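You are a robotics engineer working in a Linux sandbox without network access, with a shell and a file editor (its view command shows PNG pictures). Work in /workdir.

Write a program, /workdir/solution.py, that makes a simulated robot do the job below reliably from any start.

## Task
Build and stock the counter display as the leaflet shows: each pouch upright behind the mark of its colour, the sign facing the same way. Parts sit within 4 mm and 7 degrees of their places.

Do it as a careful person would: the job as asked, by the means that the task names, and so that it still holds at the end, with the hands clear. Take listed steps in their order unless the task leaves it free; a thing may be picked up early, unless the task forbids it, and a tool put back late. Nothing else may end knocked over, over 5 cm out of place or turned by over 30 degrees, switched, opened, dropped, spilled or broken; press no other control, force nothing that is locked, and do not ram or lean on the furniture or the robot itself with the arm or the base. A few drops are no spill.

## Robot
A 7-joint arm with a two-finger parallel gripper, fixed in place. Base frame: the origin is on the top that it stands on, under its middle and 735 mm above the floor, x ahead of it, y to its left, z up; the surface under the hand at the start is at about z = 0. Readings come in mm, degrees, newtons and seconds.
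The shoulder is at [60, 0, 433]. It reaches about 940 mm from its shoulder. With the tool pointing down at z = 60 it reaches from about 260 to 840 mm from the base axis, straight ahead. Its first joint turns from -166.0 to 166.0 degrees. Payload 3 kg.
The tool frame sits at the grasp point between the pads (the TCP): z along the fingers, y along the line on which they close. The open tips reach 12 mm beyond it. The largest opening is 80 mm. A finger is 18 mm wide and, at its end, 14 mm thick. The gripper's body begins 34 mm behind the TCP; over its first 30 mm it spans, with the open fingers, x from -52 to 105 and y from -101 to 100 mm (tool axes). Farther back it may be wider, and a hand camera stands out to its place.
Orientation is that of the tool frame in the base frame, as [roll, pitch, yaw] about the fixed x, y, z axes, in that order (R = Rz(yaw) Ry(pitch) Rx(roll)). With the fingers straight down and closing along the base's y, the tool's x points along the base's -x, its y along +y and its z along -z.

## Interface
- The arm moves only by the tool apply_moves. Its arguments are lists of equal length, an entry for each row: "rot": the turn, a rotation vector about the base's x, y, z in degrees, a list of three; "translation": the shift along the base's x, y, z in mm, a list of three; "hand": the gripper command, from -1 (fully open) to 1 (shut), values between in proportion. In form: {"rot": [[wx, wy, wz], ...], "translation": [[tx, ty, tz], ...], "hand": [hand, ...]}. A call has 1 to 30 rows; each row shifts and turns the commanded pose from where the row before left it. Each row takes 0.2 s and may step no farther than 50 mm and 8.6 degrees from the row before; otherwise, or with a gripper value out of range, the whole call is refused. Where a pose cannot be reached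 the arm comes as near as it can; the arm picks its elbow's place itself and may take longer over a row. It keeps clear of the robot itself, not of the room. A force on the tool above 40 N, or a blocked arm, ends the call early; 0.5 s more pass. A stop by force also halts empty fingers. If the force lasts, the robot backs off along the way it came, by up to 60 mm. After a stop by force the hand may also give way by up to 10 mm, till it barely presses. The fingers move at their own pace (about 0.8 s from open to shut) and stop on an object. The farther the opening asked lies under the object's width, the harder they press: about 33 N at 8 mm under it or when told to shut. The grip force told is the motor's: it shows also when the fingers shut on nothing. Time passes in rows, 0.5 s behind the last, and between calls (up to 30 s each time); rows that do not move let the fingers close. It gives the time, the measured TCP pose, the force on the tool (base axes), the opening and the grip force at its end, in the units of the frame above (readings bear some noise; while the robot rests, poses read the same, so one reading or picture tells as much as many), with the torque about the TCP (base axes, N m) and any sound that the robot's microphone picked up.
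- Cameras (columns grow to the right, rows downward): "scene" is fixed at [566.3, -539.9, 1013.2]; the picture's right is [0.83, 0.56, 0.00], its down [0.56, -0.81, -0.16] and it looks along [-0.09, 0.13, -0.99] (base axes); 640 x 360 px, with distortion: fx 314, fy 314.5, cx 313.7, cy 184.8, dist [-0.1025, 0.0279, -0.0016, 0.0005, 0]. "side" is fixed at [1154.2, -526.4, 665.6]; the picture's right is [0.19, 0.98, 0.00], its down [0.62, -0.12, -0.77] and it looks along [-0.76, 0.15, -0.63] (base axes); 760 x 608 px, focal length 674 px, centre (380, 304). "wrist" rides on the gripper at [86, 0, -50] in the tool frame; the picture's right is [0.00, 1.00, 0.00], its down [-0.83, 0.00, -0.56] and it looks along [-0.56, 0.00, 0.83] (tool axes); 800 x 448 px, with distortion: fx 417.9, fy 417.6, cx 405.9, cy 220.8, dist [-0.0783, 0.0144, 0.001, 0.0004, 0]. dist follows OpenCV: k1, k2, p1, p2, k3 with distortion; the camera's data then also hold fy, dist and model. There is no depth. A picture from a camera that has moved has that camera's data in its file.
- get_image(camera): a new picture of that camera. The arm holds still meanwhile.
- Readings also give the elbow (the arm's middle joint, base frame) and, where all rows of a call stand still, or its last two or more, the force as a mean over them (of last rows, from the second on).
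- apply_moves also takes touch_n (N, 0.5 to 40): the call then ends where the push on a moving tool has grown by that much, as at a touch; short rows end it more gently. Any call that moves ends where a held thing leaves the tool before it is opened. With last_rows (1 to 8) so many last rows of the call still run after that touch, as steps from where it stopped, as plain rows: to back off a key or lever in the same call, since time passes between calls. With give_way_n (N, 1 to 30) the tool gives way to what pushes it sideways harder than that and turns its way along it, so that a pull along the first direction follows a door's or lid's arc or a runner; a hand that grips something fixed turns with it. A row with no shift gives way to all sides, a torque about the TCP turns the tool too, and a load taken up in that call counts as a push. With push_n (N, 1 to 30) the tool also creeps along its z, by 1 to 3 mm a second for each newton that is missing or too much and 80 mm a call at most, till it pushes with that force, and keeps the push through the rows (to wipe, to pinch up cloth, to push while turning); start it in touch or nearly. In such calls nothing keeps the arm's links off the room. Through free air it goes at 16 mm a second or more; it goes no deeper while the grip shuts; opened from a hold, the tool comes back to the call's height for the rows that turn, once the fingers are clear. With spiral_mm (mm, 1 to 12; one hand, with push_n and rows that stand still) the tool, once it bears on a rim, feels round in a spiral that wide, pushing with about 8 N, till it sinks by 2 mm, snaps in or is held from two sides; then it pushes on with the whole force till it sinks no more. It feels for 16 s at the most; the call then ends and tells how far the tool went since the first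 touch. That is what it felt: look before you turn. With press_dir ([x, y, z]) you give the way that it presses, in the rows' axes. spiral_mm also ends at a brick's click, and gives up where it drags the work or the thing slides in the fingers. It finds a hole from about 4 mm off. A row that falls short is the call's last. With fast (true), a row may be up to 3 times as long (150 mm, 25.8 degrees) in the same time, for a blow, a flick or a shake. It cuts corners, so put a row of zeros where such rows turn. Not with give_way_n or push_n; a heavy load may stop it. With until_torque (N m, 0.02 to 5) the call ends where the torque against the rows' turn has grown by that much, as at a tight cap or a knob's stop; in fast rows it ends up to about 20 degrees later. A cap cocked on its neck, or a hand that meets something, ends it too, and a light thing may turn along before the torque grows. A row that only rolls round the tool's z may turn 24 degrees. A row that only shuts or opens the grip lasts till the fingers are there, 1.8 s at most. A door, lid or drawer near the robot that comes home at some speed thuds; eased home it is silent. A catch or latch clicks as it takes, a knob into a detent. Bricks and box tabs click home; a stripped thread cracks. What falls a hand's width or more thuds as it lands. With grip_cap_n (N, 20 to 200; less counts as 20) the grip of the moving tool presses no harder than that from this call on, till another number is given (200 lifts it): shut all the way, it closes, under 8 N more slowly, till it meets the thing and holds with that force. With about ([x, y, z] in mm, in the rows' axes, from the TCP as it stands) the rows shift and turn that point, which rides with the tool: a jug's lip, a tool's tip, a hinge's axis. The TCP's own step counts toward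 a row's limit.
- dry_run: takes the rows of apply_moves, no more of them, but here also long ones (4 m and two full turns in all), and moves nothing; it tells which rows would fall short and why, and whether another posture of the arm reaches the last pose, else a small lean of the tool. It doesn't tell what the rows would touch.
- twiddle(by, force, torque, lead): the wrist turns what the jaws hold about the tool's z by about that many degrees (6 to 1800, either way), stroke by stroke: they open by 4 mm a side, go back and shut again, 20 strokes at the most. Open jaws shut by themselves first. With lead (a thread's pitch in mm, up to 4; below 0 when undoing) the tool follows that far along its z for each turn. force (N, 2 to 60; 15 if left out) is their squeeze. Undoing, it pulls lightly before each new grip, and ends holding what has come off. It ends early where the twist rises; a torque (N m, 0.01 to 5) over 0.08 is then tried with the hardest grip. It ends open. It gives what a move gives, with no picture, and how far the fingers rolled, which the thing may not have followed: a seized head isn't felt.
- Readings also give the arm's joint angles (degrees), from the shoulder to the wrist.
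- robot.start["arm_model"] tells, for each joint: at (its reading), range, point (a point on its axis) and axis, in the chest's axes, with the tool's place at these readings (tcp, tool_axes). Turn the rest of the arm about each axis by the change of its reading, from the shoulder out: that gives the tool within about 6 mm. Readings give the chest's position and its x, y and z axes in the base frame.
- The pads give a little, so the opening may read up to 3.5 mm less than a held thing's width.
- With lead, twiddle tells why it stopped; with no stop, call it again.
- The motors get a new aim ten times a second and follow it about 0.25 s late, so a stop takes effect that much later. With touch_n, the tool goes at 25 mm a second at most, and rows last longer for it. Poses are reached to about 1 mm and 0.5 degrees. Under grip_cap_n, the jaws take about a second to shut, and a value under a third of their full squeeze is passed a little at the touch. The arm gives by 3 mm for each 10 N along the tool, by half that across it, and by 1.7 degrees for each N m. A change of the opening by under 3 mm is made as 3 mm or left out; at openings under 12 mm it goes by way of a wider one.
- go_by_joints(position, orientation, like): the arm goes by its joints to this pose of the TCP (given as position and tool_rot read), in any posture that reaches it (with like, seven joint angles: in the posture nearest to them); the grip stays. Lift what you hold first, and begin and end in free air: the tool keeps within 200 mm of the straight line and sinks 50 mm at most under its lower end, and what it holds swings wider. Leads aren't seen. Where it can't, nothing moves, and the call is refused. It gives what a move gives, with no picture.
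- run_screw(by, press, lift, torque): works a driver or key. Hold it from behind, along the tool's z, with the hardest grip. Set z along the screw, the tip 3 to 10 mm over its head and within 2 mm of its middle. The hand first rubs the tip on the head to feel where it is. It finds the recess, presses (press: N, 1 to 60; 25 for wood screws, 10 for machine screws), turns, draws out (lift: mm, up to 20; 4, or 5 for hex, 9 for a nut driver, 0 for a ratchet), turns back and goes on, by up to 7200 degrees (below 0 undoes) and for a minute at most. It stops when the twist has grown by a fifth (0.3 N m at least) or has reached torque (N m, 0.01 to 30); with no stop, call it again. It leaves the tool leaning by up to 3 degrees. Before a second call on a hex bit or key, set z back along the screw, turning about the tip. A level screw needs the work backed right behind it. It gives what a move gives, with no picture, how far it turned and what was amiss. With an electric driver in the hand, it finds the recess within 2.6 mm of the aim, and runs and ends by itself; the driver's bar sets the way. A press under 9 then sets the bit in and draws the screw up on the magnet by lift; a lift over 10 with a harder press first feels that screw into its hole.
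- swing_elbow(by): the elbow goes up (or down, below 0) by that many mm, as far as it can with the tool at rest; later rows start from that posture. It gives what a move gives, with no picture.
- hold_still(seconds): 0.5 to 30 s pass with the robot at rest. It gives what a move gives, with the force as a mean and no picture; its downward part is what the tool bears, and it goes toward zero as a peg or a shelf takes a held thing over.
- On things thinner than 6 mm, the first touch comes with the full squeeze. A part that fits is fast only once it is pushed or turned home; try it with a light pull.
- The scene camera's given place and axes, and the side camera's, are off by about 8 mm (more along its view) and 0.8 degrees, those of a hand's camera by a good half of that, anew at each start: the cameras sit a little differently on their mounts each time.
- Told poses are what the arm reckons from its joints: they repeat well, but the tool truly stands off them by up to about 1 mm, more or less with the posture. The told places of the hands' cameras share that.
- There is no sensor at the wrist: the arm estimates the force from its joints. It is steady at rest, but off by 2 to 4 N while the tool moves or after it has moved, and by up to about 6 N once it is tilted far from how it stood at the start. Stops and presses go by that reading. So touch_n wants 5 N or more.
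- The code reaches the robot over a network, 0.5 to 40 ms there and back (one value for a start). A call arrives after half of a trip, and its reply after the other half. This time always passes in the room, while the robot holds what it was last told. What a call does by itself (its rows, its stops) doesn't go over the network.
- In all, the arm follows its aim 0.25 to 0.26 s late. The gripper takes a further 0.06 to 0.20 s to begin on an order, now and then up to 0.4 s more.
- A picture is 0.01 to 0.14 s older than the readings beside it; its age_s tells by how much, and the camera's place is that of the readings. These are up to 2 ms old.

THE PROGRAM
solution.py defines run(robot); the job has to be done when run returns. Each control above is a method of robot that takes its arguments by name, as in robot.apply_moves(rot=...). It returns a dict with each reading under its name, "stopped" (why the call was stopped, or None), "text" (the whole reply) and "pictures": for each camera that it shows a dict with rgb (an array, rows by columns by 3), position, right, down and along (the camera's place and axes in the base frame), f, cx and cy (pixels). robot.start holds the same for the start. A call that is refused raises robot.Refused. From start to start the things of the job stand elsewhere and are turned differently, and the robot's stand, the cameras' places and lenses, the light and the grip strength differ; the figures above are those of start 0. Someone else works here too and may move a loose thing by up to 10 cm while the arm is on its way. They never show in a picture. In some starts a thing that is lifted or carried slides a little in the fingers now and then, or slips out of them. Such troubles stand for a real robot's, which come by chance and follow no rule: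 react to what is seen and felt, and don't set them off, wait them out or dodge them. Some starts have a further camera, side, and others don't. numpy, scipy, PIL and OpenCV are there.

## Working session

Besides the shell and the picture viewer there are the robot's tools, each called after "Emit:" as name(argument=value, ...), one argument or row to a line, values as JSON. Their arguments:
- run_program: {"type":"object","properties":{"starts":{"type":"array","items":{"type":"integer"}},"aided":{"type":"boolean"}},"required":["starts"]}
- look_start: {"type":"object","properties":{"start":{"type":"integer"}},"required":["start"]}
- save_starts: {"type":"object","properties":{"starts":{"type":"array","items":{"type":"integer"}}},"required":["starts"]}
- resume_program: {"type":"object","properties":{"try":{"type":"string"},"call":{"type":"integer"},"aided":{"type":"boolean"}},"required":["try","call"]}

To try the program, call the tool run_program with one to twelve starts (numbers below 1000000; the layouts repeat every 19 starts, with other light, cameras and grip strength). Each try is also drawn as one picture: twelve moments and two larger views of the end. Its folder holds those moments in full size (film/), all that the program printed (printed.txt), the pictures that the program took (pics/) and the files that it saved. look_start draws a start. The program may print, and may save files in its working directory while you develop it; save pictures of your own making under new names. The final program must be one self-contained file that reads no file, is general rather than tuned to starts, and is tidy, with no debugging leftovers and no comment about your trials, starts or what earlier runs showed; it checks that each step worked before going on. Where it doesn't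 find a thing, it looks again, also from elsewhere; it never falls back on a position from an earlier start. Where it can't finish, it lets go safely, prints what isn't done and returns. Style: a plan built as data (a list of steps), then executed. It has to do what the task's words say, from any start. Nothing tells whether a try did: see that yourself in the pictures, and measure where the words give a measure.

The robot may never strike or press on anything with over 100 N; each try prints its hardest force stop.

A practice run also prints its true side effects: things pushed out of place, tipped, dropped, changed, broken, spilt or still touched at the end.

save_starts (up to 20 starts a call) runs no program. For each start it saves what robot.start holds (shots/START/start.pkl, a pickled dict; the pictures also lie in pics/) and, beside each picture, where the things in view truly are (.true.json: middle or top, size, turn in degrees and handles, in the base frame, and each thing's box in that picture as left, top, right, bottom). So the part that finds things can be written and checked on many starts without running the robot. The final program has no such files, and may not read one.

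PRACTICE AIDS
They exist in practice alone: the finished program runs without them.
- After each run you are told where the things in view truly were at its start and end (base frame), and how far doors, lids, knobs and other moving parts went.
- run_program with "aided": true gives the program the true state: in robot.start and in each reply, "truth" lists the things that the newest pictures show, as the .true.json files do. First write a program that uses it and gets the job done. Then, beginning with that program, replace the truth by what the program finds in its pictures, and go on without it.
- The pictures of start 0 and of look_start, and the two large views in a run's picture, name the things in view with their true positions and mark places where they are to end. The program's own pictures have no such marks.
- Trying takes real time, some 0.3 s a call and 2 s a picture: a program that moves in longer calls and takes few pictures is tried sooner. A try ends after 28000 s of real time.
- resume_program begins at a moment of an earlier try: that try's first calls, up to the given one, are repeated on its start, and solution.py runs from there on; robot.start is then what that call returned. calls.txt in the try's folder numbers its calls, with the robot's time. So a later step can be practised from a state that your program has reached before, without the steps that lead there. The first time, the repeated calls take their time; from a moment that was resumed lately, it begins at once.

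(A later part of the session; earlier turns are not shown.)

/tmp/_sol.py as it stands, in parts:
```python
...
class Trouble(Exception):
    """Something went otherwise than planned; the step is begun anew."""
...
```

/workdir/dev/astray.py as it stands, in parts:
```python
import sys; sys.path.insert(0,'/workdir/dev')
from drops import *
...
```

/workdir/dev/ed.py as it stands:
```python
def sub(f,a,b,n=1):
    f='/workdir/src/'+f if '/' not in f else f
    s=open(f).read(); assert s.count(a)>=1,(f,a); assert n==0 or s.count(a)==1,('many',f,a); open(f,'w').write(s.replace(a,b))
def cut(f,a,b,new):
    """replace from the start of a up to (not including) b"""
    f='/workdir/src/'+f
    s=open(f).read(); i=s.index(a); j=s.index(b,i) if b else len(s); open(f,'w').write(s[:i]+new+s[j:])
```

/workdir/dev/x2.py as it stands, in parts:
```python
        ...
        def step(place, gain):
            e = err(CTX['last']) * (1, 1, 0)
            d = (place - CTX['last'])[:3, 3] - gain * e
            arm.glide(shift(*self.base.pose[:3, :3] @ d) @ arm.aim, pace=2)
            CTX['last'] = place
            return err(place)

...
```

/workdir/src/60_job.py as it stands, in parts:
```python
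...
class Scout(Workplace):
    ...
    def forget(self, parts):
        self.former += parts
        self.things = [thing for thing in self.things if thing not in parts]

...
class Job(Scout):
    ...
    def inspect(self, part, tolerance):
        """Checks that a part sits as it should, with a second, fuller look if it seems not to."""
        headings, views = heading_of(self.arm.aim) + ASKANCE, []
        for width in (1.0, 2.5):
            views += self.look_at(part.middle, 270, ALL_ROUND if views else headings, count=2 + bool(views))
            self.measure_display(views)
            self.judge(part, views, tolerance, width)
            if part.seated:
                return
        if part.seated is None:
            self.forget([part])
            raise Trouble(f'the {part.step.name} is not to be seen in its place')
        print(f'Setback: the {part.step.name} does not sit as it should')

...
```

```bash
cd /workdir; sed -n 258,306p src/60_job.py; cat src/50_finding.py; cat dev/hooks.py
```

```text
            found += identify(views, kind, centre, self.things + found, count)
        for part in found:
            others = self.things + [other for other in found if other is not part]
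            level = levelled(part.pose, part.kind.floor)
            fit, upended = (fit_edges(views, part.shape, place, STILL, others, part.kind.axes)
                            for place in (level, level @ shift(z=2 * part.shape.middle[2]) @ spin(x=180)))
            part.pose = fit.pose
            if part.kind.proved(fit, -0.06) and fit.ample() and fit.support > upended.support - 0.02:
                self.admit(part, views)
        return any(part in self.things for part in found)

    def close_in(self, views, colour, centre):
        """The fit of a fallen pouch, or None.  It is told by its label, in a closer look where its colour shows."""
        evidence = Evidence(views, POUCH, colour, centre, self.things)
        for _ in range(3):
            places = list(filter(evidence.possible, evidence.search(280, self.refuted[colour])))
            if not places:
                return None
            middle = apply(places[0], POUCH.shape.middle)
            close = self.look_at(middle, 230, count=4, over=100)
            fit = close and find_astray(close, POUCH, colour, middle, 50, self.things)
            if fit:
                return fit
            self.refuted[colour].append(middle)
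        return None

    def spot_fallen(self, views, kinds, centre):
        for kind, colours in sorted(self.missing().elements(), key=lambda wanted: kinds.index(wanted[0])):
            fit = (self.close_in(views, colours[0], centre) if kind is POUCH
                   else find_astray(views, kind, colours[0], centre, 280, self.things))
            if fit:
                standing = tilt_of(fit.pose) < 4 and abs(fit.pose[2, 3] - kind.floor) < 2.5
                self.admit(Thing(kind, fit.pose, colours, astray=not standing), views)

    def find_leaflet(self):
        former = [thing for thing in self.things if thing.kind is LEAFLET]
        rest = [thing for thing in self.things if thing not in former]
        leaflet = leaflet_in(self.views, self.base.middle, rest)
        self.things = rest + ([leaflet] if leaflet else former)

    def forget(self, parts):
        self.former += parts
        self.things = [thing for thing in self.things if thing not in parts]

    def survey(self):
        """Finds all anew; with a part in the hand, only the display."""
        self.rise()
        if self.held:
            return self.find_display()


# ---------------------------------------------------------------- finding things by their colours

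@lru_cache(maxsize=None)
def stencils(patch, cell):
    """For each turn, weights on the grid that add up a patch and take away a ring round it."""
    x, y, length, width, _ = patch
    reach = cell * math.ceil((math.hypot(abs(x) + length, abs(y) + width) + 16) / cell)
    cells = np.arange(-reach, reach + 1, cell)
    grid = np.stack(np.meshgrid(cells, cells, [0.0]), -1)[:, :, 0]
    result = []
    for yaw in range(0, 360, cell):
        local = apply(spin(z=-yaw), grid)
        outside = np.maximum(np.abs(local[..., 0] - x) - length, np.abs(local[..., 1] - y) - width)
        core, ring = np.clip(0.5 - outside / cell, 0, 1), np.clip(2 - np.abs(outside - 10) / cell, 0, 1)
        result.append((core / core.sum() - ring / ring.sum()).astype(np.float32))
    return result


def plane_grid(centre, radius, cell, height=0.0):
    cells = np.arange(-radius, radius + 1, cell)
    return np.stack(np.meshgrid(cells + centre[0], cells + centre[1], [height]), -1)[:, :, 0]


def coloured(views, colour, grid, others=()):
    """For each view, how well each point of a grid shows a colour (0 if it is hidden), and whether it is in sight."""
    seen = np.array([view.open_to(grid.reshape(-1, 3), None, others).reshape(grid.shape[:2]) for view in views])
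    return np.array([sample(view.likeness(colour), view.project(grid)).clip(0) for view in views]) * seen, seen


def guesses(views, kind, centre, radius, cell, others=()):
    """Upright things whose coloured patches show at the same place in all the views: (score, thing), best first."""
    grid = plane_grid(centre, radius, cell, kind.floor)

    @lru_cache(maxsize=None)
    def response(patch, colour):
        values, seen = coloured(views, colour, grid + (0, 0, patch[4]), others)
        plane = np.exp((np.log(values + 0.08) * seen).sum(0) / seen.sum(0).clip(1)) * (seen.sum(0) >= min(2, len(views)))
        return np.array([cv2.filter2D(plane.astype(np.float32), -1, stencil) for stencil in stencils(patch, cell)])

    found = []
    for colours in kind.colourings:
        scores = np.mean([response(patch, colour) for patch, colour in zip(kind.patches, colours)], 0)
        scores = scores[:180 // cell] if kind.reversible else scores
        for _ in range(10):
            turn, row, column = np.unravel_index(scores.argmax(), scores.shape)
            if scores[turn, row, column] < 0.15:
                break
            found.append((scores[turn, row, column], Thing(kind, shift(*grid[row, column]) @ spin(z=cell * turn), colours)))
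            near = (turn + np.arange(-60 // cell, 60 // cell + 1)) % len(scores)
            spot = np.abs(apply(inv(found[-1][1].pose), grid)[..., :2] - kind.shape.middle[:2]) < kind.shape.half[:2] + 12
            scores[(near[:, None], *np.nonzero(spot.all(2)))] = 0
    return sorted(found, key=lambda guess: -guess[0])


def facing(views, sign, others):
    """The sign's pose with its print on its front, or None if neither face shows enough."""
    votes = []
    for view in views:
        slant = unit(view.eye[:3, 3] - sign.middle) @ sign.pose[:3, 1]
        points = apply(sign.pose, box(np.arange(-90, 90, 1.5), (math.copysign(3, slant),), np.arange(38, 60, 1.5)))
        points = points[view.open_to(points, None, others)]
        if abs(slant) > 0.18 and len(points) > 1000:
            red, green, _ = sample(view.smooth, view.project(points)[None])[0].clip(0).T + 8
            printed = np.ptp(np.percentile(np.log(green / red), (10, 90))) > 0.12
            votes.append(-slant if printed else slant)
    return sign.pose @ spin(z=0 if sum(votes) > 0 else 180) if votes else None


def identify(views, kind, centre, known, wanted):
    """The standing parts of a kind, other than the known ones, whose colours and edges the views show."""
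    fits = []
    inside = [guess for guess in guesses(views, kind, centre, 300, 3, known) if math.dist(guess[1].middle, centre) < 250]
    for score, guess in inside[:wanted + 12]:
        if not any(guess.overlaps(other) for other in known):
            fit = fit_edges(views, kind.shape, guess.pose, (4, 4, 0.6, 0.3, 0.3, 3), known, kind.axes)
            if fit.good(kind.sure - 0.1):
                fits.append((fit.support + fit.ends + score, replace(guess, pose=fit.pose)))
    found = []
    for _, thing in sorted(fits, key=lambda fit: -fit[0]):
        if len(found) < wanted and not any(thing.overlaps(other) for other in known + found):
            found.append(thing)
    return found


def leaflet_in(views, centre, known):
    """The leaflet faces the work: printed paper in nearly all views, with the counter showing round its foot."""
    @lru_cache(maxsize=None)
    def shown(colour, height, quantile):
        values, seen = coloured(views, colour, plane_grid(centre, 700, 10, height))
        rank = np.rint((seen.sum(0) - 1).clip(0) * quantile).astype(int)
        return np.where(seen.any(0), np.take_along_axis(np.sort(values + 2 * ~seen, 0), rank[None], 0)[0], 0.1)

    across = np.linspace(-200, 200, 21)
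    tests = [('counter', 0, 0.85, box(across, (-14,), (0,)))]
    tests += [('counter', 0, 0.85, box((x, 1.08 * x), (-5, 10, 25), (0,))) for x in (-222, 222)]
    tests += [('paper', z, 0.3, box(across, (0.7 * z,), (0,))) for z in (6, 45, 90)]
    tests += [('pink', z, 0.6, box(across, (0.7 * z,), (0,))) for z in (45, 125)]
    bearings, distances, turns = box(np.arange(0, 360, 2.5), range(130, 400, 10), range(-39, 40, 3)).T
    poses = shift(*centre[:2]) @ nudges(5, bearings) @ nudges(1, distances) @ nudges(5, turns)
    scores = 0
    for *test, points in tests:
        columns, rows = np.rint((apply(poses, points) - centre)[..., :2] / 10 + 70).astype(int).T
        scores = scores + np.log(0.03 + shown(*test)[rows, columns].mean(0))
    fit = fit_edges(views, leaflet_shape(0), poses[scores.argmax()], (20, 7, 0.5, 0.5, 0.5, 3), known, np.eye(4))
    return Thing(LEAFLET, fit.pose) if scores.max() > -7.5 and fit.good(0.45) else None


def next_lead(hints, visited):
    """The place most worth a look, from hints (worth, place) and the places looked at already."""
    worth, places = (np.array(column, float) for column in zip(*hints))
    for place in visited:
        worth *= 1 - 0.8 * np.exp(-(np.linalg.norm((places - place)[:, :2], axis=1) / 150) ** 2)
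    near = np.linalg.norm(places - places[worth.argmax()], axis=1) < 200
    return np.average(places[near], axis=0, weights=worth[near] ** 3)


def ring(centre, radius):
    return [centre + apply(spin(z=angle), (radius, 0, 0)) for angle in range(0, 360, 60)]


def counter_tint(views, base):
    """The colour of the counter's top, from just round the base."""
    points = apply(base.pose, np.vstack([np.linspace(*side, 25) for side in outline(box((-130, 130), (-80, 80), (0,))[[0, 1, 3, 2]])]))
    tints = [sample(view.tint, view.project(points)[None])[0, view.open_to(points, None, [base])] for view in views]
    return np.median(np.vstack(tints), axis=0)


# ================================================================ development hooks
import pickle, time, sys, traceback
np.set_printoptions(precision=2, suppress=True, linewidth=170)
SHOTS, TRUTH, CTX = [], {}, {}
import builtins
_LOG = []


def print(*a, **k):
    _LOG.append(' '.join(str(x) for x in a))
    if sys._getframe(1).f_code.co_name in SPEAK:
        builtins.print(*a)


_KINDS = {'display base': BASE, 'display side': SIDE, 'blue step block': STEP, 'pink rail': RAIL, 'yellow sign board': SIGN, 'chilli pouch': POUCH, 'lime pouch': POUCH, 'cheese pouch': POUCH}
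_COL = {'chilli pouch': ('red',) * 3, 'lime pouch': ('green',) * 3, 'cheese pouch': ('yellow',) * 3}


class Spy:
    def __init__(self, robot):
        self._r, self.start, self.Refused, self.n = robot, robot.start, robot.Refused, 0

    def __getattr__(self, name):
        def call(**k):
            self.n += 1
            if self.n > MAXCALLS or time.process_time() > MAXCPU:
                raise RuntimeError('cut off for time')
            r = getattr(self._r, name)(**k)
            if name == 'get_image':
                CTX['pic'] = r['pictures'][k['camera']]
                CTX['truth'] = r.get('truth')
            elif name != 'hold_still' and (r.get('stopped') or 'ound' in r['text'] or 'short' in r['text'] or VERBOSE):
                print(f"  [{self.n}] {name} t={r['time']} p={r['position']} F={r['wrist_force']} o={r['opening']} j={np.round(r['joint angles']).astype(int).tolist()} stop={str(r['stopped'])[:60]}",
                      [l for l in r['text'].split('\n') if 'ound' in l or 'short' in l])
            return r
        return call


def _events(job, view, truth):
    known = TRUTH.setdefault('known', [])
    held = None
    if job.held is not None and view.tool is not None:
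        want = apply(view.tool @ inv(job.grip), job.held.shape.middle)
        cands = [t for t in truth if _KINDS.get(t['name']) is job.held.kind]
        held = min(cands, key=lambda t: np.linalg.norm(want - t['centre']), default=None)
        if held is None:
            print('    EVENT held thing not in view', view.number)
        else:
            off = (view.tool @ inv(job.grip))[:3, :3].T @ (held['centre'] - want)
            line = f"held {held['name']} v{view.number} off {off} tilt {held['tilt']} o={view.opening}"
            (event if np.linalg.norm(off) > 4 else print)('    ' + line)
    for t in truth:
        if t is held or 'yaw' not in t or 'tilt' not in t:
            continue
        same = [k for k in known if k['name'] == t['name']]
        if not any(np.linalg.norm(np.subtract(k['centre'], t['centre'])) < 2.5 and abs(wrap(k['yaw'] - t['yaw'])) < 2.5 and abs(k['tilt'] - t['tilt']) < 3 for k in same):
            placed = [x for x in job.things if x.step and _KINDS.get(t['name']) is x.kind and np.linalg.norm(x.middle - t['centre']) < 3.5 and t['tilt'] < 4]
            if TRUTH.get('begun') and not placed:
                near = min(same, key=lambda k: np.linalg.norm(np.subtract(k['centre'], t['centre'])), default=None)
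                if near:
                    event(f"    moved v{view.number} call {job.arm.robot.n} {t['name']} {t['centre']} yaw {t['yaw']} tilt {t['tilt']} from {near['centre']} yaw {near['yaw']}")
            known.append(t)
    TRUTH['begun'] = True


def event(*a):
    TRUTH['events'] = TRUTH.get('events', 0) + 1
    _LOG.append('EVENT ' + ' '.join(map(str, a)))
    if TRUTH['events'] <= SAY_EVENTS:
        builtins.print(*a)


def _keep(view, cam):
    job = CTX['job']
    pic = dict(CTX['pic']); pic['rgb'] = cv2.imencode('.jpg', np.ascontiguousarray(pic['rgb'][..., ::-1]), [cv2.IMWRITE_JPEG_QUALITY, 97, cv2.IMWRITE_JPEG_SAMPLING_FACTOR, cv2.IMWRITE_JPEG_SAMPLING_FACTOR_444])[1]
    stack = [f.name for f in traceback.extract_stack() if f.name not in ('look', '_look', '_keep', 'wrapped', '_overview', '<listcomp>')][-3:]
    SHOTS.append(dict(pic=pic, cam=cam, call=job.arm.robot.n, tool=view.tool, opening=view.opening, mount=job.arm.mount, stack=stack, truth=CTX['truth'],
                      things=[(t.kind.name, t.pose, t.colours, t.step and t.step.name) for t in job.things],
                      held=job.held and (job.held.kind.name, job.grip, job.held.colours)))
    view.number = len(SHOTS) - 1
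    _events(job, view, CTX['truth'] or [])
    return view


_look0, _over0, _fit0 = Arm.look, Arm.overview, fit_edges
Arm.look = lambda self: _keep(_look0(self), 'wrist')
Arm.overview = lambda self: _keep(_over0(self), 'scene')


def fit_edges(views, shape, place, doubt, others=(), pivot=None):
    f = _fit0(views, shape, place, doubt, others, pivot)
    who = sys._getframe(1).f_code.co_name.replace('<genexpr>', 'spot_standing')
    if who in LOGFITS:
        piv = shift(*shape.middle) if pivot is None else pivot
        name = [k.name for k in _KINDS.values() if k.shape is shape]
        print(f"    fit {who} {name[:1]} v{[getattr(v, 'number', -1) for v in views]} d={difference(place @ piv, f.pose @ piv)} s={f.support:.2f} n={f.count:.0f} ends={f.ends:.2f} w={f.witnesses}")
    return f


_lead0, _cal0 = next_lead, calibrate


def next_lead(hints, visited):
    r = _lead0(hints, visited)
    print('    lead', r, 'of', [(round(float(w), 2), *np.round(p[:2]).astype(int).tolist()) for w, p in sorted(hints, key=lambda h: -h[0])[:5]])
    return r


def calibrate(*a):
    r = _cal0(*a)
    print('    mount', difference(np.eye(4), r[0]), 'quality %.2f' % r[2], 'views', len(a[0]), 'base', difference(np.eye(4), r[1]))
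    return r


_setback0 = Job.note_setback


def _setback(self, trouble):
    _setback0(self, trouble)
    print('    at setback: opening', self.arm.opening, 'tool', self.arm.tool[:3, 3], 'call', self.arm.robot.n)


Job.note_setback = _setback


def _traced(name):
    f = getattr(Job, name)

    def wrapped(self, *a, **k):
        t = time.process_time()
        print(f"[{self.arm.robot.n}] t={self.arm.reading['time']} {name}", *[x.name for x in a if isinstance(x, Step)])
        r = f(self, *a, **k)
        if name in ('spot_standing', 'spot_fallen', 'survey', 'recall_parts'):
            print('    missing', {k.name + ' ' + c[0]: n for (k, c), n in self.missing().items()}, 'cpu %.1f' % (time.process_time() - t),
                  [(x.kind.name, x.middle.round().tolist(), round(tilt_of(x.pose))) for x in self.things if x.astray])
        if name == 'find_leaflet':
            print('    leaflet', [(x.pose[:2, 3].round().tolist(), round(yaw_of(x.pose))) for x in self.things if x.kind is LEAFLET], 'cpu %.1f' % (time.process_time() - t))
        if name == 'set_down':
            x = self.things[-1]; print('    set down at', x.middle, 'tilt %.1f' % tilt_of(x.pose), 'cpu %.1f' % (time.process_time() - t))
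        if name == 'select' and r:
            g = r[1]; print('    grasp', g.grip[:3, 3], 'z', g.grip[:3, 2], 'x', g.grip[:3, 0], 'lean', g.lean, 'cost %.1f' % g.cost, 'at', r[0].pose[:3, 3], 'seat', g.seat is not None and g.seat[:3, 3], 'width', g.width, 'cpu %.1f' % (time.process_time() - t))
        return r
    setattr(Job, name, wrapped)


for _n in TRACED:
    _traced(_n)


def run(robot):
    t = time.process_time()
    job = CTX['job'] = Job(Spy(robot))
    try:
        job.run()
    except Exception:
        print(traceback.format_exc()[-250:])
    if job.base:
        print('   base', np.round(job.base.pose[:2, 3], 1), '%.1f' % yaw_of(job.base.pose), 'marks', job.base.colours)
    print('END calls', job.arm.robot.n, 'pics', len(SHOTS), 'time', job.arm.reading['time'], 'cpu %.0f' % (time.process_time() - t))
    open('log.txt', 'w').write('\n'.join(_LOG) + '\n')
    pickle.dump(SHOTS, open('shots.pkl', 'wb'))
```

```bash
cd /workdir; cat src/20_vision.py
```

```text
# ---------------------------------------------------------------- pictures and edge fitting

# Doubts for edge fits: shifts along and turns about the x, y and z of a part or, for a held one, of the tool.
STILL = (1.5, 1.5, 0.6, 0.3, 0.3, 0.7)
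NUDGED = (2.5, 2.5, 0.6, 0.3, 0.3, 1)
ACROSS = (0.3, 1.2, 0.4, 0.3, 0.3, 0.7)
REGISTERED = (1, 1, 1, 0.1, 0.1, 0.1)
ADRIFT = (1.5, 1.5, 1.5, 2, 2, 2)
ROUGH = (7, 7, 10, 1.2, 1.2, 3)
FIRM = (0.8, 1.2, 0.6, 0.4, 0.4, 0.4)
SLID = (1, 1.2, 6, 0.6, 3, 0.5)
SWUNG = (3, 1.2, 6, 0.6, 14, 0.5)
TWISTED = (3, 3, 3, 6, 5, 4)


def sample(image, pixels):
    return cv2.remap(image, pixels.astype(np.float32), None, cv2.INTER_CUBIC, borderMode=cv2.BORDER_REPLICATE)


class View:
    """One picture with its camera.  eye is the camera's pose: x right, y down, z along the view."""

    def __init__(self, picture):
        self.rgb = np.asarray(picture['rgb'])
        self.smooth = cv2.GaussianBlur(self.rgb.astype(np.float32), (0, 0), 0.6)
        axes = Rotation.from_matrix(np.array([picture[key] for key in ('right', 'down', 'along')]).T).as_matrix()
        self.told = pose(axes, picture['position'])
        self.eye = self.told
        self.focal = np.array([picture['f'], picture.get('fy', picture['f'])])
        self.centre = np.array([picture['cx'], picture['cy']])
        self.lens = picture.get('dist', [0] * 5)
        self.size = np.array(self.rgb.shape[1::-1])
        self.tool = None
        self.opening = None
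        self.carried = []
        self.counter_tint = None
        self.likenesses = {}

    @cached_property
    def vividness(self):
        """How pure the colour is, with thin lettering filled in."""
        purity = 1 - (self.smooth.min(2) + 8) / (self.smooth.max(2) + 8)
        return cv2.morphologyEx(purity, cv2.MORPH_CLOSE, cv2.getStructuringElement(cv2.MORPH_ELLIPSE, (7, 7)))

    @cached_property
    def tint(self):
        return -np.diff(np.log(cv2.GaussianBlur(self.smooth, (0, 0), 1).clip(0) + 8))

    def likeness(self, colour, strength=1.0):
        """How well each pixel shows a colour, from 0 to 1.  With less strength, paler shades count as well."""
        if (colour, strength) in self.likenesses:
            return self.likenesses[colour, strength]
        if colour in TINTS:
            off = (self.tint - self.counter_tint - TINTS[colour][:2]) / TINTS[colour][2:]
            likeness = np.exp(-0.7 * (off ** 4).sum(2))
        else:
            hue, width, purity = COLOURS[colour]
            hues = cv2.cvtColor(self.smooth, cv2.COLOR_RGB2HSV)[..., 0]
            pure = np.clip(0.5 + (self.vividness - strength * purity) / 0.16, 0, 1)
            likeness = np.exp(-(wrap(hues - hue) / width) ** 4) * pure
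        return self.likenesses.setdefault((colour, strength), likeness.astype(np.float32))

    def project(self, points, eye=None):
        """Pixels of the points; those behind or far beside the camera land outside the picture."""
        local = apply(inv(self.eye if eye is None else eye), points)
        depth = np.maximum(local[..., 2], 1e-3)
        x, y = np.clip(local[..., 0] / depth, -1.6, 1.6), np.clip(local[..., 1] / depth, -1.6, 1.6)
        k1, k2, p1, p2, k3 = self.lens
        r2 = x * x + y * y
        gain = 1 + r2 * (k1 + r2 * (k2 + r2 * k3))
        bent = np.stack([x * gain + 2 * p1 * x * y + p2 * (r2 + 2 * x * x),
                         y * gain + 2 * p2 * x * y + p1 * (r2 + 2 * y * y)], -1)
        return bent * self.focal + self.centre

    def contains(self, pixels, margin=5):
        return ((pixels > margin) & (pixels < self.size - 1 - margin)).all(-1)

    def blocked(self, points, others, shape=None):
        """At what share of its length each line of sight meets the hand, its load or another thing; inf if not."""
        blockers = [(other.shape, other.pose, 0.8) for other in (*others, *self.carried)]
        if shape is not None:
            blockers.append((*shape, -0.1))
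        if self.tool is not None:
            blockers.append((finger_shape(round(self.opening)), self.tool, 2.0))
        shares = np.full(len(points), np.inf)
        for blocker, place, grown in blockers:
            back = inv(place)
            local, eye = apply(back, points), apply(back, self.eye[:3, 3])
            ray = local - eye
            share = np.clip(ray @ (blocker.middle - eye) / (ray * ray).sum(1), 0, 1)
            close = np.linalg.norm(eye + share[:, None] * ray - blocker.middle, axis=1) < blocker.radius + 3
            if close.any():
                shares[close] = np.minimum(shares[close], blocker.entry(eye, local[close], grown))
        return shares

    def open_to(self, points, shape=None, others=()):
        """Which points are in the picture and not hidden."""
        seen = self.contains(self.project(points))
        seen[seen] = np.isinf(self.blocked(points[seen], others, shape))
        return seen

    def depths(self, things):
        """How far along the view the things are at each pixel; inf where there is none."""
        grid = np.stack(np.meshgrid(*[np.arange(1.5, size, 4) for size in self.size]), -1)
        flat = cv2.undistortPoints(((grid - self.centre) / self.focal).reshape(-1, 1, 2), np.eye(3), np.array(self.lens, float))
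        shares = self.blocked(apply(self.eye, 2000 * np.c_[flat[:, 0], np.ones(len(flat))]), things)
        return 2000 * shares.reshape(grid.shape[:2]).repeat(4, 0).repeat(4, 1)[:self.size[1], :self.size[0]]


class Probes:
    """Short scans across the edges that a thing should show in a view."""

    def __init__(self, view, shape, place, chosen, reach):
        self.view, self.reach = view, reach
        self.local = shape.points[chosen]
        points = apply(place, self.local)
        self.pixels = view.project(points)
        along = view.project(points + shape.tangents[chosen] @ place[:3, :3].T) - self.pixels
        along /= np.linalg.norm(along, axis=1, keepdims=True) + 1e-9
        self.normals = along[:, ::-1] * (-1, 1)
        self.weights = self.uncrowded(shape.edge_numbers[chosen])
        steps = np.arange(-reach - 1, reach + 1.1, 0.5)
        line = self.pixels[:, None] + steps[:, None] * self.normals[:, None]
        image = view.vividness if shape.labelled else view.smooth
        scan = sum(sample(image, line + k * along[:, None]) for k in (-1.5, 0, 1.5)) / 3
        if shape.labelled:
            slope = 6 * (scan[:, :-2] - scan[:, 2:]).clip(0)
        else:
            scan /= 2 * np.sqrt(scan.mean((1, 2), keepdims=True).clip(0) + 20)
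            slope = np.linalg.norm(scan[:, 2:] - scan[:, :-2], axis=2)
        before, self.slope, after = slope[:, :-2], slope[:, 1:-1], slope[:, 2:]
        floor = max(0.1, 2.2 * np.percentile(slope, 30))
        self.peaks = (self.slope > before) & (self.slope >= after) & (self.slope > floor)
        self.strength = np.where(self.peaks, self.slope / (self.slope + 3 * floor), 0)
        self.offsets = steps[2:-2] + 0.25 * (before - after) / np.minimum(before - 2 * self.slope + after, -1e-6)

    def uncrowded(self, edge_numbers):
        """Less weight where a parallel edge lies so close that the two blur into one."""
        weights = np.ones(len(self.pixels))
        a, b = cKDTree(self.pixels).query_pairs(9, output_type='ndarray').T
        across = np.abs(((self.pixels[a] - self.pixels[b]) * self.normals[a]).sum(1))
        parallel = np.abs((self.normals[a] * self.normals[b]).sum(1)) > 0.95
        crowded = (edge_numbers[a] != edge_numbers[b]) & parallel & (across < 3.2)
        weights[a[crowded]] = weights[b[crowded]] = 0.15
        return weights

    def slopes(self, transforms):
        """How far each edge moves across itself under each of these changed poses (thing, eye)."""
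        moved = [self.view.project(apply(place, self.local), eye) for place, eye in transforms]
        return ((np.array(moved) - self.pixels) * self.normals).sum(2).T

    def votes(self, offsets, blur):
        """The support for each column of trial offsets."""
        width = np.arange(-int(4 * blur) - 1, int(4 * blur) + 2)
        table = np.zeros_like(self.strength)
        padded = np.pad(self.strength, ((0, 0), (len(width) // 2,) * 2))
        for start, k in enumerate(width):
            np.maximum(table, padded[:, start:start + table.shape[1]] * np.exp(-(k / 2 / blur) ** 2 / 2), out=table)
        table[:, [0, -1]] = 0
        index = np.clip(np.rint(2 * (offsets + self.reach)), 0, table.shape[1] - 1).astype(int)
        return self.weights @ np.take_along_axis(table, index, 1)

    def nearest(self, blur):
        """The offset of the likeliest edge in each scan, and its weight (0 where there is none)."""
        score = np.where(self.peaks, np.sqrt(self.slope) * np.exp(-(self.offsets / blur) ** 2 / 2), 0)
        rows, best = np.arange(len(score)), score.argmax(1)
        return self.offsets[rows, best], self.strength[rows, best] * self.weights

    def found(self):
        return (self.peaks & (np.abs(self.offsets) < 0.9)).any(1)


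@dataclass
class Fit:
    pose: np.ndarray
    support: float = 0.0    # the share of the expected edges that are there
    count: float = 0.0      # how many edge points were expected
    ends: float = 0.0       # the same share for the edges that fix the place along the pivot's x
    witnesses: int = 0      # in how many views some of its edges are there

    def good(self, support=0.6, count=25):
        return self.support >= support and self.count >= count

    def ample(self):
        """Whether it rests on enough to tell of a part that was not known to be there."""
        return self.count > 45 and self.witnesses > 1


def probe(views, shape, place, others, reach, shown=None):
    """Probes for each view, and which edge points they stand for."""
    if shown is None:
        shown = [view.open_to(apply(place, shape.points), (shape, place), others) for view in views]
    return [Probes(view, shape, place, chosen, reach) for view, chosen in zip(views, shown) if chosen.sum() > 3], shown


def fit_edges(views, shape, place, doubt, others=(), pivot=None):
    """Moves a shape from a guessed pose till its edges lie on those in the views.

    doubt holds the guess's standard deviations: shifts along and turns about the axes of pivot,
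    a pose in the shape's frame.
    """
    doubt = np.maximum(np.array(doubt, float), 1e-4)
    pivot = shift(*shape.middle) if pivot is None else pivot
    change, width = np.zeros(6), 1.0
    random = np.random.default_rng(0)

    def placed(step):
        return place @ pivot @ nudge(step) @ inv(pivot)

    def linear(probes):
        return probes.slopes([(placed(change + 0.01 * axis), None) for axis in np.eye(6)]) / 0.01

    for _ in range(4):
        scans, _ = probe(views, shape, placed(change), others, 1)
        if not scans:
            return Fit(place)
        slopes = [linear(scan) for scan in scans]
        sway = np.percentile(np.linalg.norm(np.vstack(slopes) * doubt * width, axis=1), 70)
        if sway < 1:
            break
        scans, _ = probe(views, shape, placed(change), others, int(min(3 * sway + 3, 70)))
        trials, scale = random.normal(size=(1500, 6)) * doubt * width, width
        for _ in range(3):
            trials[0] = 0 if scale == width else trials[0]
            score = sum(scan.votes(slope @ trials.T, max(0.7, sway * scale / width / 5))
                        for scan, slope in zip(scans, slopes))
            score = score / (score.max() + 1e-9) - 0.004 * (((change + trials) / doubt) ** 2).sum(1)
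            leaders = trials[np.argsort(-score)[:20]]
            scale *= 0.4
            trials = np.vstack([leaders, np.repeat(leaders, 30, 0) + random.normal(size=(600, 6)) * doubt * scale])
        change, width = change + leaders[0], width * 0.3
    shown = None
    for blur in (2.5, 2.0, 1.5, 1.2, 1.0, 1.0):
        scans, shown = probe(views, shape, placed(change), others, 5, shown)
        if not scans:
            return Fit(place)
        slopes = np.vstack([linear(scan) for scan in scans])
        offsets, weights = np.hstack([scan.nearest(blur) for scan in scans])
        step = np.zeros(6)
        for _ in range(4):
            trust = weights / (1 + ((offsets - slopes @ step) / (0.4 * blur)) ** 2) ** 2 / EDGE_NOISE ** 2
            normal = slopes.T * trust @ slopes + np.diag(doubt ** -2)
            step = np.linalg.solve(normal, slopes.T @ (trust * offsets) - change / doubt ** 2)
        change += step
    weights, found = np.hstack([(scan.weights, scan.found()) for scan in scans])
    across = weights * (np.abs(slopes[:, 0]) > 0.3 * np.linalg.norm(slopes[:, :3], axis=1))
    return Fit(placed(change), weights @ found / weights.sum(), weights.sum(), across @ found / (across.sum() + 1),
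               sum(scan.weights @ scan.found() > 2 + 0.2 * scan.weights.sum() for scan in scans))


def calibrate(views, shape, place, mount):
    """Fits the hand camera's offset on its mount and a level shape's pose to views from all round.

    Returns the offset, the pose, and the worst view's share of edges that are where they should be.
    """
    doubt = np.r_[6, 6, 12, 1, 1, 1, 20, 20, 0.7, 0.1, 0.1, 5, np.tile([0.3, 0.3, 0.3, 0.03, 0.03, 0.03], len(views))]
    sightings = []
    for view in views:
        view.eye = view.told @ mount
        own = fit_edges([view], shape, place, (6, 6, 6, 0.8, 0.8, 1.5))
        own = fit_edges([view], shape, own.pose, (1, 1, 2, 0.5, 0.5, 0.3))
        scans, _ = probe([view], shape, own.pose, (), 5)
        if not scans or not own.good():
            return mount, place, 0.0
        offsets, weights = scans[0].nearest(1.0)
        sightings.append((scans[0], offsets, weights / (1 + (offsets / 0.4) ** 2) ** 2))
    level = shift(*place[:2, 3]) @ spin(z=yaw_of(place))

    def misfits(values):
        return [scan.slopes([(level @ nudge(values[6:12]), scan.view.told @ nudge(values[:6]) @ nudge(wobble))])[:, 0]
                - offsets for (scan, offsets, _), wobble in zip(sightings, values[12:].reshape(-1, 6))]

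    def cost(values):
        edges = [misfit * np.sqrt(weights) / EDGE_NOISE for misfit, (_, _, weights) in zip(misfits(values), sightings)]
        return np.hstack(edges + [values / doubt])

    values = least_squares(cost, np.zeros(len(doubt)), x_scale=doubt, max_nfev=12).x
    wobble = np.abs(values[12:] / doubt[12:]).max()
    shares = [np.average(np.abs(misfit) < 1, weights=weights) for misfit, (_, _, weights) in zip(misfits(values), sightings)]
    return nudge(values[:6]), level @ nudge(values[6:12]), min(shares) if wobble < 6 else 0.0
```

```bash
cd /workdir; python3 - <<'E'
import sys; sys.path.insert(0,'/workdir/dev')
from ed import *
sub('60_job.py',"""            self.forget([part])
            raise Trouble(f'the {part.step.name} is not to be seen in its place')""","""            step, part.step, part.astray = part.step, None, True
            self.forget([part])
            raise Trouble(f'the {step.name} is not to be seen in its place')""")
E
dev/build.sh
```

```text
2325 solution.py
```

Emit:
run_program(
  starts=[101,102,103,104],
)

```text
start 101: the program ran to its end; ended at 1308 s after 826 calls; force stops 0; side effects: none; picture: runs/037_start101/film.png
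truly, at the start (base frame, mm): display base middle [349.0, -387.0, 12.0], turned 74.0 degrees; display side middle [-16.0, -275.0, 90.0], turned 11.0 degrees; display side middle [73.0, -259.0, 90.0], turned 11.0 degrees; blue step block middle [597.0, -469.0, 37.0], turned -10.0 degrees; pink rail middle [73.0, -475.0, 24.0], turned 11.0 degrees; pink rail middle [65.0, -436.0, 24.0], turned 11.0 degrees; pink rail middle [58.0, -397.0, 24.0], turned 11.0 degrees; yellow sign board middle [51.0, -357.0, 40.0], turned 11.0 degrees; chilli pouch middle [529.0, -393.0, 52.0], turned -10.0 degrees; lime pouch middle [608.0, -407.0, 52.0], turned -10.0 degrees; cheese pouch middle [686.0, -420.0, 52.0], turned -10.0 degrees; cheese pouch middle [542.0, -314.0, 52.0], turned -10.0 degrees; chilli pouch middle [621.0, -328.0, 52.0], turned -10.0 degrees; lime pouch middle [700.0, -341.0, 52.0], turned -10.0 degrees; display parts tray middle [50.0, -353.0, 13.0], turned 11.0 degrees; counter display leaflet middle [456.0, -42.0, 133.0], turned -7.0 degrees
truly, at the end (base frame, mm): display base middle [348.0, -386.0, 12.0], turned 74.0 degrees; display side middle [321.0, -477.0, 94.0], turned 74.0 degrees; display side middle [373.0, -295.0, 94.0], turned 74.0 degrees; blue step block middle [340.0, -384.0, 47.0], turned 74.0 degrees; pink rail middle [386.0, -398.0, 48.0], turned 74.0 degrees; pink rail middle [324.0, -379.0, 123.0], turned -106.0 degrees; pink rail middle [355.0, -389.0, 88.0], turned 74.0 degrees; yellow sign board middle [309.0, -376.0, 176.0], turned 74.0 degrees; chilli pouch middle [356.0, -327.0, 110.0], turned 74.0 degrees; lime pouch middle [356.0, -450.0, 70.0], turned 74.0 degrees; cheese pouch middle [371.0, -394.0, 70.0], turned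 73.0 degrees; cheese pouch middle [340.0, -385.0, 110.0], turned 73.0 degrees; chilli pouch middle [387.0, -337.0, 70.0], turned 73.0 degrees; lime pouch middle [324.0, -440.0, 110.0], turned 74.0 degrees; counter display leaflet middle [456.0, -42.0, 133.0], turned -7.0 degrees; pouch tray middle [615.0, -362.0, 13.0], turned -10.0 degrees
Setback: the rail is not where it was
The display is done.
   base [ 349.8 -383.9] 73.3 marks ('green', 'yellow', 'red')
END calls 826 pics 173 time 1308.3 cpu 218

start 102: the program ran to its end; ended at 2915 s after 1500 calls; force stops 0; side effects: cd red1 on the floor; picture: runs/037_start102/film.png
truly, at the start (base frame, mm): display base middle [432.0, -337.0, 12.0], turned -110.0 degrees; display side middle [69.0, -267.0, 90.0], turned 7.0 degrees; display side middle [158.0, -255.0, 90.0], turned 7.0 degrees; blue step block middle [716.0, -491.0, 37.0], turned 1.0 degrees; pink rail middle [146.0, -472.0, 24.0], turned 7.0 degrees; pink rail middle [141.0, -432.0, 24.0], turned 7.0 degrees; pink rail middle [136.0, -393.0, 24.0], turned 7.0 degrees; yellow sign board middle [131.0, -353.0, 40.0], turned 7.0 degrees; chilli pouch middle [635.0, -430.0, 52.0], turned 1.0 degrees; lime pouch middle [715.0, -428.0, 52.0], turned 1.0 degrees; cheese pouch middle [795.0, -427.0, 52.0], turned 1.0 degrees; cheese pouch middle [633.0, -350.0, 52.0], turned 1.0 degrees; chilli pouch middle [713.0, -348.0, 52.0], turned 1.0 degrees; lime pouch middle [793.0, -347.0, 52.0], turned 1.0 degrees; counter display leaflet middle [444.0, -53.0, 133.0], turned 2.0 degrees
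truly, at the end (base frame, mm): display base middle [433.0, -337.0, 12.0], turned -110.0 degrees; display side middle [400.0, -426.0, 94.0], turned -110.0 degrees; display side middle [466.0, -248.0, 94.0], turned -110.0 degrees; blue step block middle [442.0, -339.0, 47.0], turned -110.0 degrees; pink rail middle [396.0, -322.0, 48.0], turned -110.0 degrees; pink rail middle [426.0, -335.0, 88.0], turned 70.0 degrees; pink rail middle [456.0, -345.0, 123.0], turned -110.0 degrees; yellow sign board middle [471.0, -350.0, 176.0], turned -110.0 degrees; chilli pouch middle [391.0, -385.0, 70.0], turned 69.0 degrees; lime pouch middle [431.0, -272.0, 70.0], turned -110.0 degrees; cheese pouch middle [440.0, -341.0, 110.0], turned 70.0 degrees; cheese pouch middle [411.0, -327.0, 70.0], turned -111.0 degrees; chilli pouch middle [-40.0, -661.0, -724.0], turned 171.0 degrees; lime pouch middle [461.0, -284.0, 110.0], turned 70.0 degrees; counter display leaflet middle [444.0, -53.0, 133.0], turned 2.0 degrees; display parts tray middle [130.0, -347.0, 13.0], turned 7.0 degrees
Setback: a swing was stopped: the held thing left the tool; the commanded pose is now the measured one
Setback: a swing was stopped: the held thing left the tool; the commanded pose is now the measured one
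Setback: the pouch is not where it was
Setback: the back right pouch is not to be seen in its place
Setback: no pouch can be taken
t.go_by_joints(position=goal[:3, 3].tolist(), orientation=angles.tolist(),
                                      like=joints.tolist())
  File "solution.py", line 2191, in call
    raise RuntimeError('cut off for time')
RuntimeError: cut off for time

   base [ 433.7 -336.2] -110.4 marks ('green', 'yellow', 'red')
END calls 1501 pics 338 time 2915.2 cpu 612

start 103: the program ran to its end; ended at 1106 s after 683 calls; force stops 0; side effects: none; picture: runs/037_start103/film.png
truly, at the start (base frame, mm): display base middle [435.0, -295.0, 12.0], turned 0.0 degrees; display side middle [111.0, -221.0, 90.0], turned -1.0 degrees; display side middle [201.0, -222.0, 90.0], turned -1.0 degrees; blue step block middle [703.0, -400.0, 37.0], turned -2.0 degrees; pink rail middle [158.0, -434.0, 24.0], turned -1.0 degrees; pink rail middle [158.0, -394.0, 24.0], turned -1.0 degrees; pink rail middle [159.0, -354.0, 24.0], turned -1.0 degrees; yellow sign board middle [159.0, -314.0, 40.0], turned -1.0 degrees; chilli pouch middle [625.0, -334.0, 52.0], turned -2.0 degrees; lime pouch middle [705.0, -337.0, 52.0], turned -2.0 degrees; cheese pouch middle [785.0, -339.0, 52.0], turned -2.0 degrees; cheese pouch middle [628.0, -254.0, 52.0], turned -2.0 degrees; chilli pouch middle [708.0, -257.0, 52.0], turned -2.0 degrees; lime pouch middle [800.0, -259.0, 52.0], turned -1.0 degrees; display parts tray middle [159.0, -309.0, 13.0], turned -1.0 degrees
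truly, at the end (base frame, mm): display base middle [435.0, -294.0, 12.0], turned -1.0 degrees; display side middle [530.0, -296.0, 94.0], turned -1.0 degrees; display side middle [340.0, -293.0, 94.0], turned -1.0 degrees; blue step block middle [435.0, -287.0, 47.0], turned -1.0 degrees; pink rail middle [434.0, -335.0, 48.0], turned -1.0 degrees; pink rail middle [434.0, -303.0, 88.0], turned -1.0 degrees; pink rail middle [435.0, -271.0, 123.0], turned -1.0 degrees; yellow sign board middle [435.0, -255.0, 176.0], turned -1.0 degrees; chilli pouch middle [493.0, -319.0, 70.0], turned -1.0 degrees; lime pouch middle [375.0, -319.0, 70.0], turned -1.0 degrees; cheese pouch middle [435.0, -319.0, 70.0], turned -1.0 degrees; cheese pouch middle [435.0, -287.0, 110.0], turned 179.0 degrees; chilli pouch middle [494.0, -287.0, 110.0], turned -1.0 degrees; lime pouch middle [377.0, -286.0, 110.0], turned -1.0 degrees; counter display leaflet middle [454.0, 12.0, 133.0], turned 13.0 degrees; pouch tray middle [706.0, -292.0, 13.0], turned -2.0 degrees
The display is done.
   base [ 435.2 -295.6] -0.7 marks ('green', 'yellow', 'red')
END calls 683 pics 137 time 1106.4 cpu 160

start 104: the program ran to its end; ended at 1141 s after 731 calls; force stops 0; side effects: none; picture: runs/037_start104/film.png
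truly, at the start (base frame, mm): display base middle [444.0, -316.0, 12.0], turned 19.0 degrees; display side middle [108.0, -255.0, 90.0], turned 1.0 degrees; display side middle [198.0, -254.0, 90.0], turned 1.0 degrees; blue step block middle [733.0, -431.0, 37.0], turned -1.0 degrees; pink rail middle [160.0, -468.0, 24.0], turned 1.0 degrees; pink rail middle [159.0, -428.0, 24.0], turned 1.0 degrees; pink rail middle [159.0, -388.0, 24.0], turned 1.0 degrees; yellow sign board middle [159.0, -348.0, 40.0], turned 1.0 degrees; chilli pouch middle [654.0, -367.0, 52.0], turned -1.0 degrees; lime pouch middle [734.0, -368.0, 52.0], turned -1.0 degrees; cheese pouch middle [814.0, -369.0, 52.0], turned -1.0 degrees; cheese pouch middle [655.0, -287.0, 52.0], turned -1.0 degrees; chilli pouch middle [735.0, -288.0, 52.0], turned -1.0 degrees; lime pouch middle [815.0, -289.0, 52.0], turned -1.0 degrees; display parts tray middle [158.0, -343.0, 13.0], turned 1.0 degrees
truly, at the end (base frame, mm): display base middle [444.0, -315.0, 12.0], turned 19.0 degrees; display side middle [534.0, -284.0, 94.0], turned 20.0 degrees; display side middle [355.0, -347.0, 94.0], turned 20.0 degrees; blue step block middle [442.0, -307.0, 47.0], turned 19.0 degrees; pink rail middle [458.0, -353.0, 48.0], turned 19.0 degrees; pink rail middle [447.0, -323.0, 88.0], turned 20.0 degrees; pink rail middle [437.0, -293.0, 123.0], turned 20.0 degrees; yellow sign board middle [431.0, -278.0, 176.0], turned 20.0 degrees; chilli pouch middle [498.0, -287.0, 110.0], turned 19.0 degrees; lime pouch middle [396.0, -358.0, 70.0], turned 20.0 degrees; cheese pouch middle [441.0, -307.0, 110.0], turned 19.0 degrees; cheese pouch middle [453.0, -338.0, 70.0], turned 20.0 degrees; chilli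 pouch middle [509.0, -318.0, 70.0], turned 19.0 degrees; lime pouch middle [386.0, -327.0, 110.0], turned 19.0 degrees; counter display leaflet middle [473.0, -36.0, 133.0], turned -8.0 degrees; pouch tray middle [734.0, -323.0, 13.0], turned -1.0 degrees
The display is done.
   base [ 445.3 -314.8] 19.3 marks ('green', 'yellow', 'red')
END calls 731 pics 141 time 1141.0 cpu 159
```

```bash
cd /workdir; cat dev/lg.sh; grep -n "Setback\|at setback\|stop=.*left" runs/037_start102/log.txt | cut -c1-220; grep -n -B14 -A12 "Setback" runs/037_start101/log.txt | cut -c1-200
```

```text
#!/bin/bash
# lg.sh RUN_startN from to width
F="fit fit \[.base|spot_display|lead |leaflet|fit judge|spot_standing|select|measure_grip.* v\[[0-9]+,"
grep -n -v -E "$F" /workdir/runs/$1/log.txt | awk -F: -v a=$2 -v b=$3 '$1>=a && $1<=b' | cut -c1-${4:-200}
279:  [448] go_by_joints t=782.3 p=[620.9, -431.3, 301.6] F=[1.8, -0.3, 1.8] o=0.0 j=[-36, 36, -2, 87, 2, 58, -32] stop=the held thing left the tool; the commanded pose is now the  []
280:Setback: a swing was stopped: the held thing left the tool; the commanded pose is now the measured one
281:    at setback: opening 0.0 tool [ 620.9 -431.3  301.6] call 448
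432:  [762] go_by_joints t=1374.5 p=[600.2, -395.4, 316.9] F=[1.6, 0.9, 2.7] o=0.0 j=[-35, 27, -1, 98, 0, 54, 4] stop=the held thing left the tool; the commanded pose is now the  []
433:Setback: a swing was stopped: the held thing left the tool; the commanded pose is now the measured one
434:    at setback: opening 0.0 tool [ 600.2 -395.4  316.9] call 762
489:Setback: the pouch is not where it was
490:    at setback: opening 71.4 tool [  77.2 -636.1  140.6] call 889
627:Setback: the back right pouch is not to be seen in its place
628:    at setback: opening 12.6 tool [ 444.9 -349.7  297.2] call 1275
652:Setback: no pouch can be taken
653:    at setback: opening 12.6 tool [ 377.  -390.2  231.2] call 1366
135-    fit measure_grip ['step block'] v[51] d=[-0.    0.1   0.02  0.09 -0.16  0.59] s=0.93 n=64 ends=0.00 w=1
136-    fit fit ['base'] v[51] d=[-0.55  0.18  0.09 -0.44  0.01 -0.27] s=0.94 n=172 ends=0.93 w=1
137-[235] t=398.3 release
138-[237] t=400.5 inspect
139-    fit fit ['base'] v[52, 53] d=[ 0.33 -1.26 -0.1   0.05 -0.07  0.19] s=0.92 n=410 ends=0.78 w=2
140-    fit fit ['base'] v[52] d=[-0.03 -0.07  0.02 -0.02 -0.04 -0.02] s=0.91 n=290 ends=0.98 w=1
141-    fit fit ['base'] v[53] d=[ 0.58  0.35  0.41 -0.02 -0.03 -0.03] s=0.93 n=219 ends=0.93 w=1
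142-    fit judge ['step block'] v[52, 53] d=[-0.22  0.41  0.3   0.1   0.16 -0.21] s=0.91 n=452 ends=0.98 w=2
143-[247] t=415.8 select front rail
144-    grasp [-35.   0.  18.] z [0.28 0.   0.96] x [-0.96  0.    0.28] lean 0.0 cost 5.6 at [  76.42 -469.82   50.86] seat False width 6.0 cpu 2.4
145-[247] t=415.8 take front rail
146-    fit fit ['rail'] v[54, 55, 56] d=[-0.69  2.15  1.01  0.24 -0.    0.21] s=0.63 n=529 ends=0.28 w=3
147-    fit fit ['rail'] v[54, 55, 56] d=[4.39 3.52 8.16 0.84 0.   0.21] s=0.65 n=548 ends=0.16 w=3
148-    fit fit ['rail'] v[54, 55, 56] d=[ 0.69 -0.34  0.56  0.08  0.42  0.23] s=0.68 n=285 ends=0.13 w=3
149:Setback: the rail is not where it was
150-    at setback: opening 21.5 tool [ 117.3 -445.5  212.4] call 263
151-[263] t=444.4 survey
152-    fit spot_display ['base'] v[57] d=[-2.19 -1.21 -0.35 -0.26 -0.29  1.35] s=0.98 n=249 ends=0.99 w=1
153-    fit spot_display ['base'] v[57] d=[ 0.72  0.47  6.72  0.14 -0.1  -2.36] s=0.30 n=214 ends=0.32 w=1
154-    fit spot_display ['base'] v[57] d=[-2.81  1.96  1.97  0.19  0.01  0.97] s=0.63 n=109 ends=0.52 w=1
155-    fit spot_display ['base'] v[57] d=[ 8.53  1.2  18.78 -0.01  0.14  2.54] s=0.42 n=130 ends=0.52 w=1
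156-    fit spot_display ['base'] v[57] d=[ 1.56  0.03 -0.37 -0.21 -0.26  0.05] s=0.98 n=292 ends=0.98 w=1
157-    fit fit ['base'] v[58, 59] d=[-0.97 -0.21 -0.17 -0.05 -0.07 -0.04] s=0.94 n=526 ends=0.89 w=2
158-[276] t=469.7 recall_parts
159-    lead [  65.6  -413.67   30.84] of [(1.0, 76, -470), (1.0, 69, -434), (1.0, 62, -395), (1.0, 55, -355), (1.0, 544, -310)]
160-    fit recall_parts ['rail'] v[60, 61, 62] d=[ 1.02  2.47  1.53  0.39 -0.04  0.2 ] s=0.71 n=530 ends=0.34 w=3
161-    fit recall_parts ['rail'] v[60, 61, 62] d=[ 0.25  0.45  0.32 -0.06  0.37  0.21] s=0.80 n=455 ends=0.69 w=3
```

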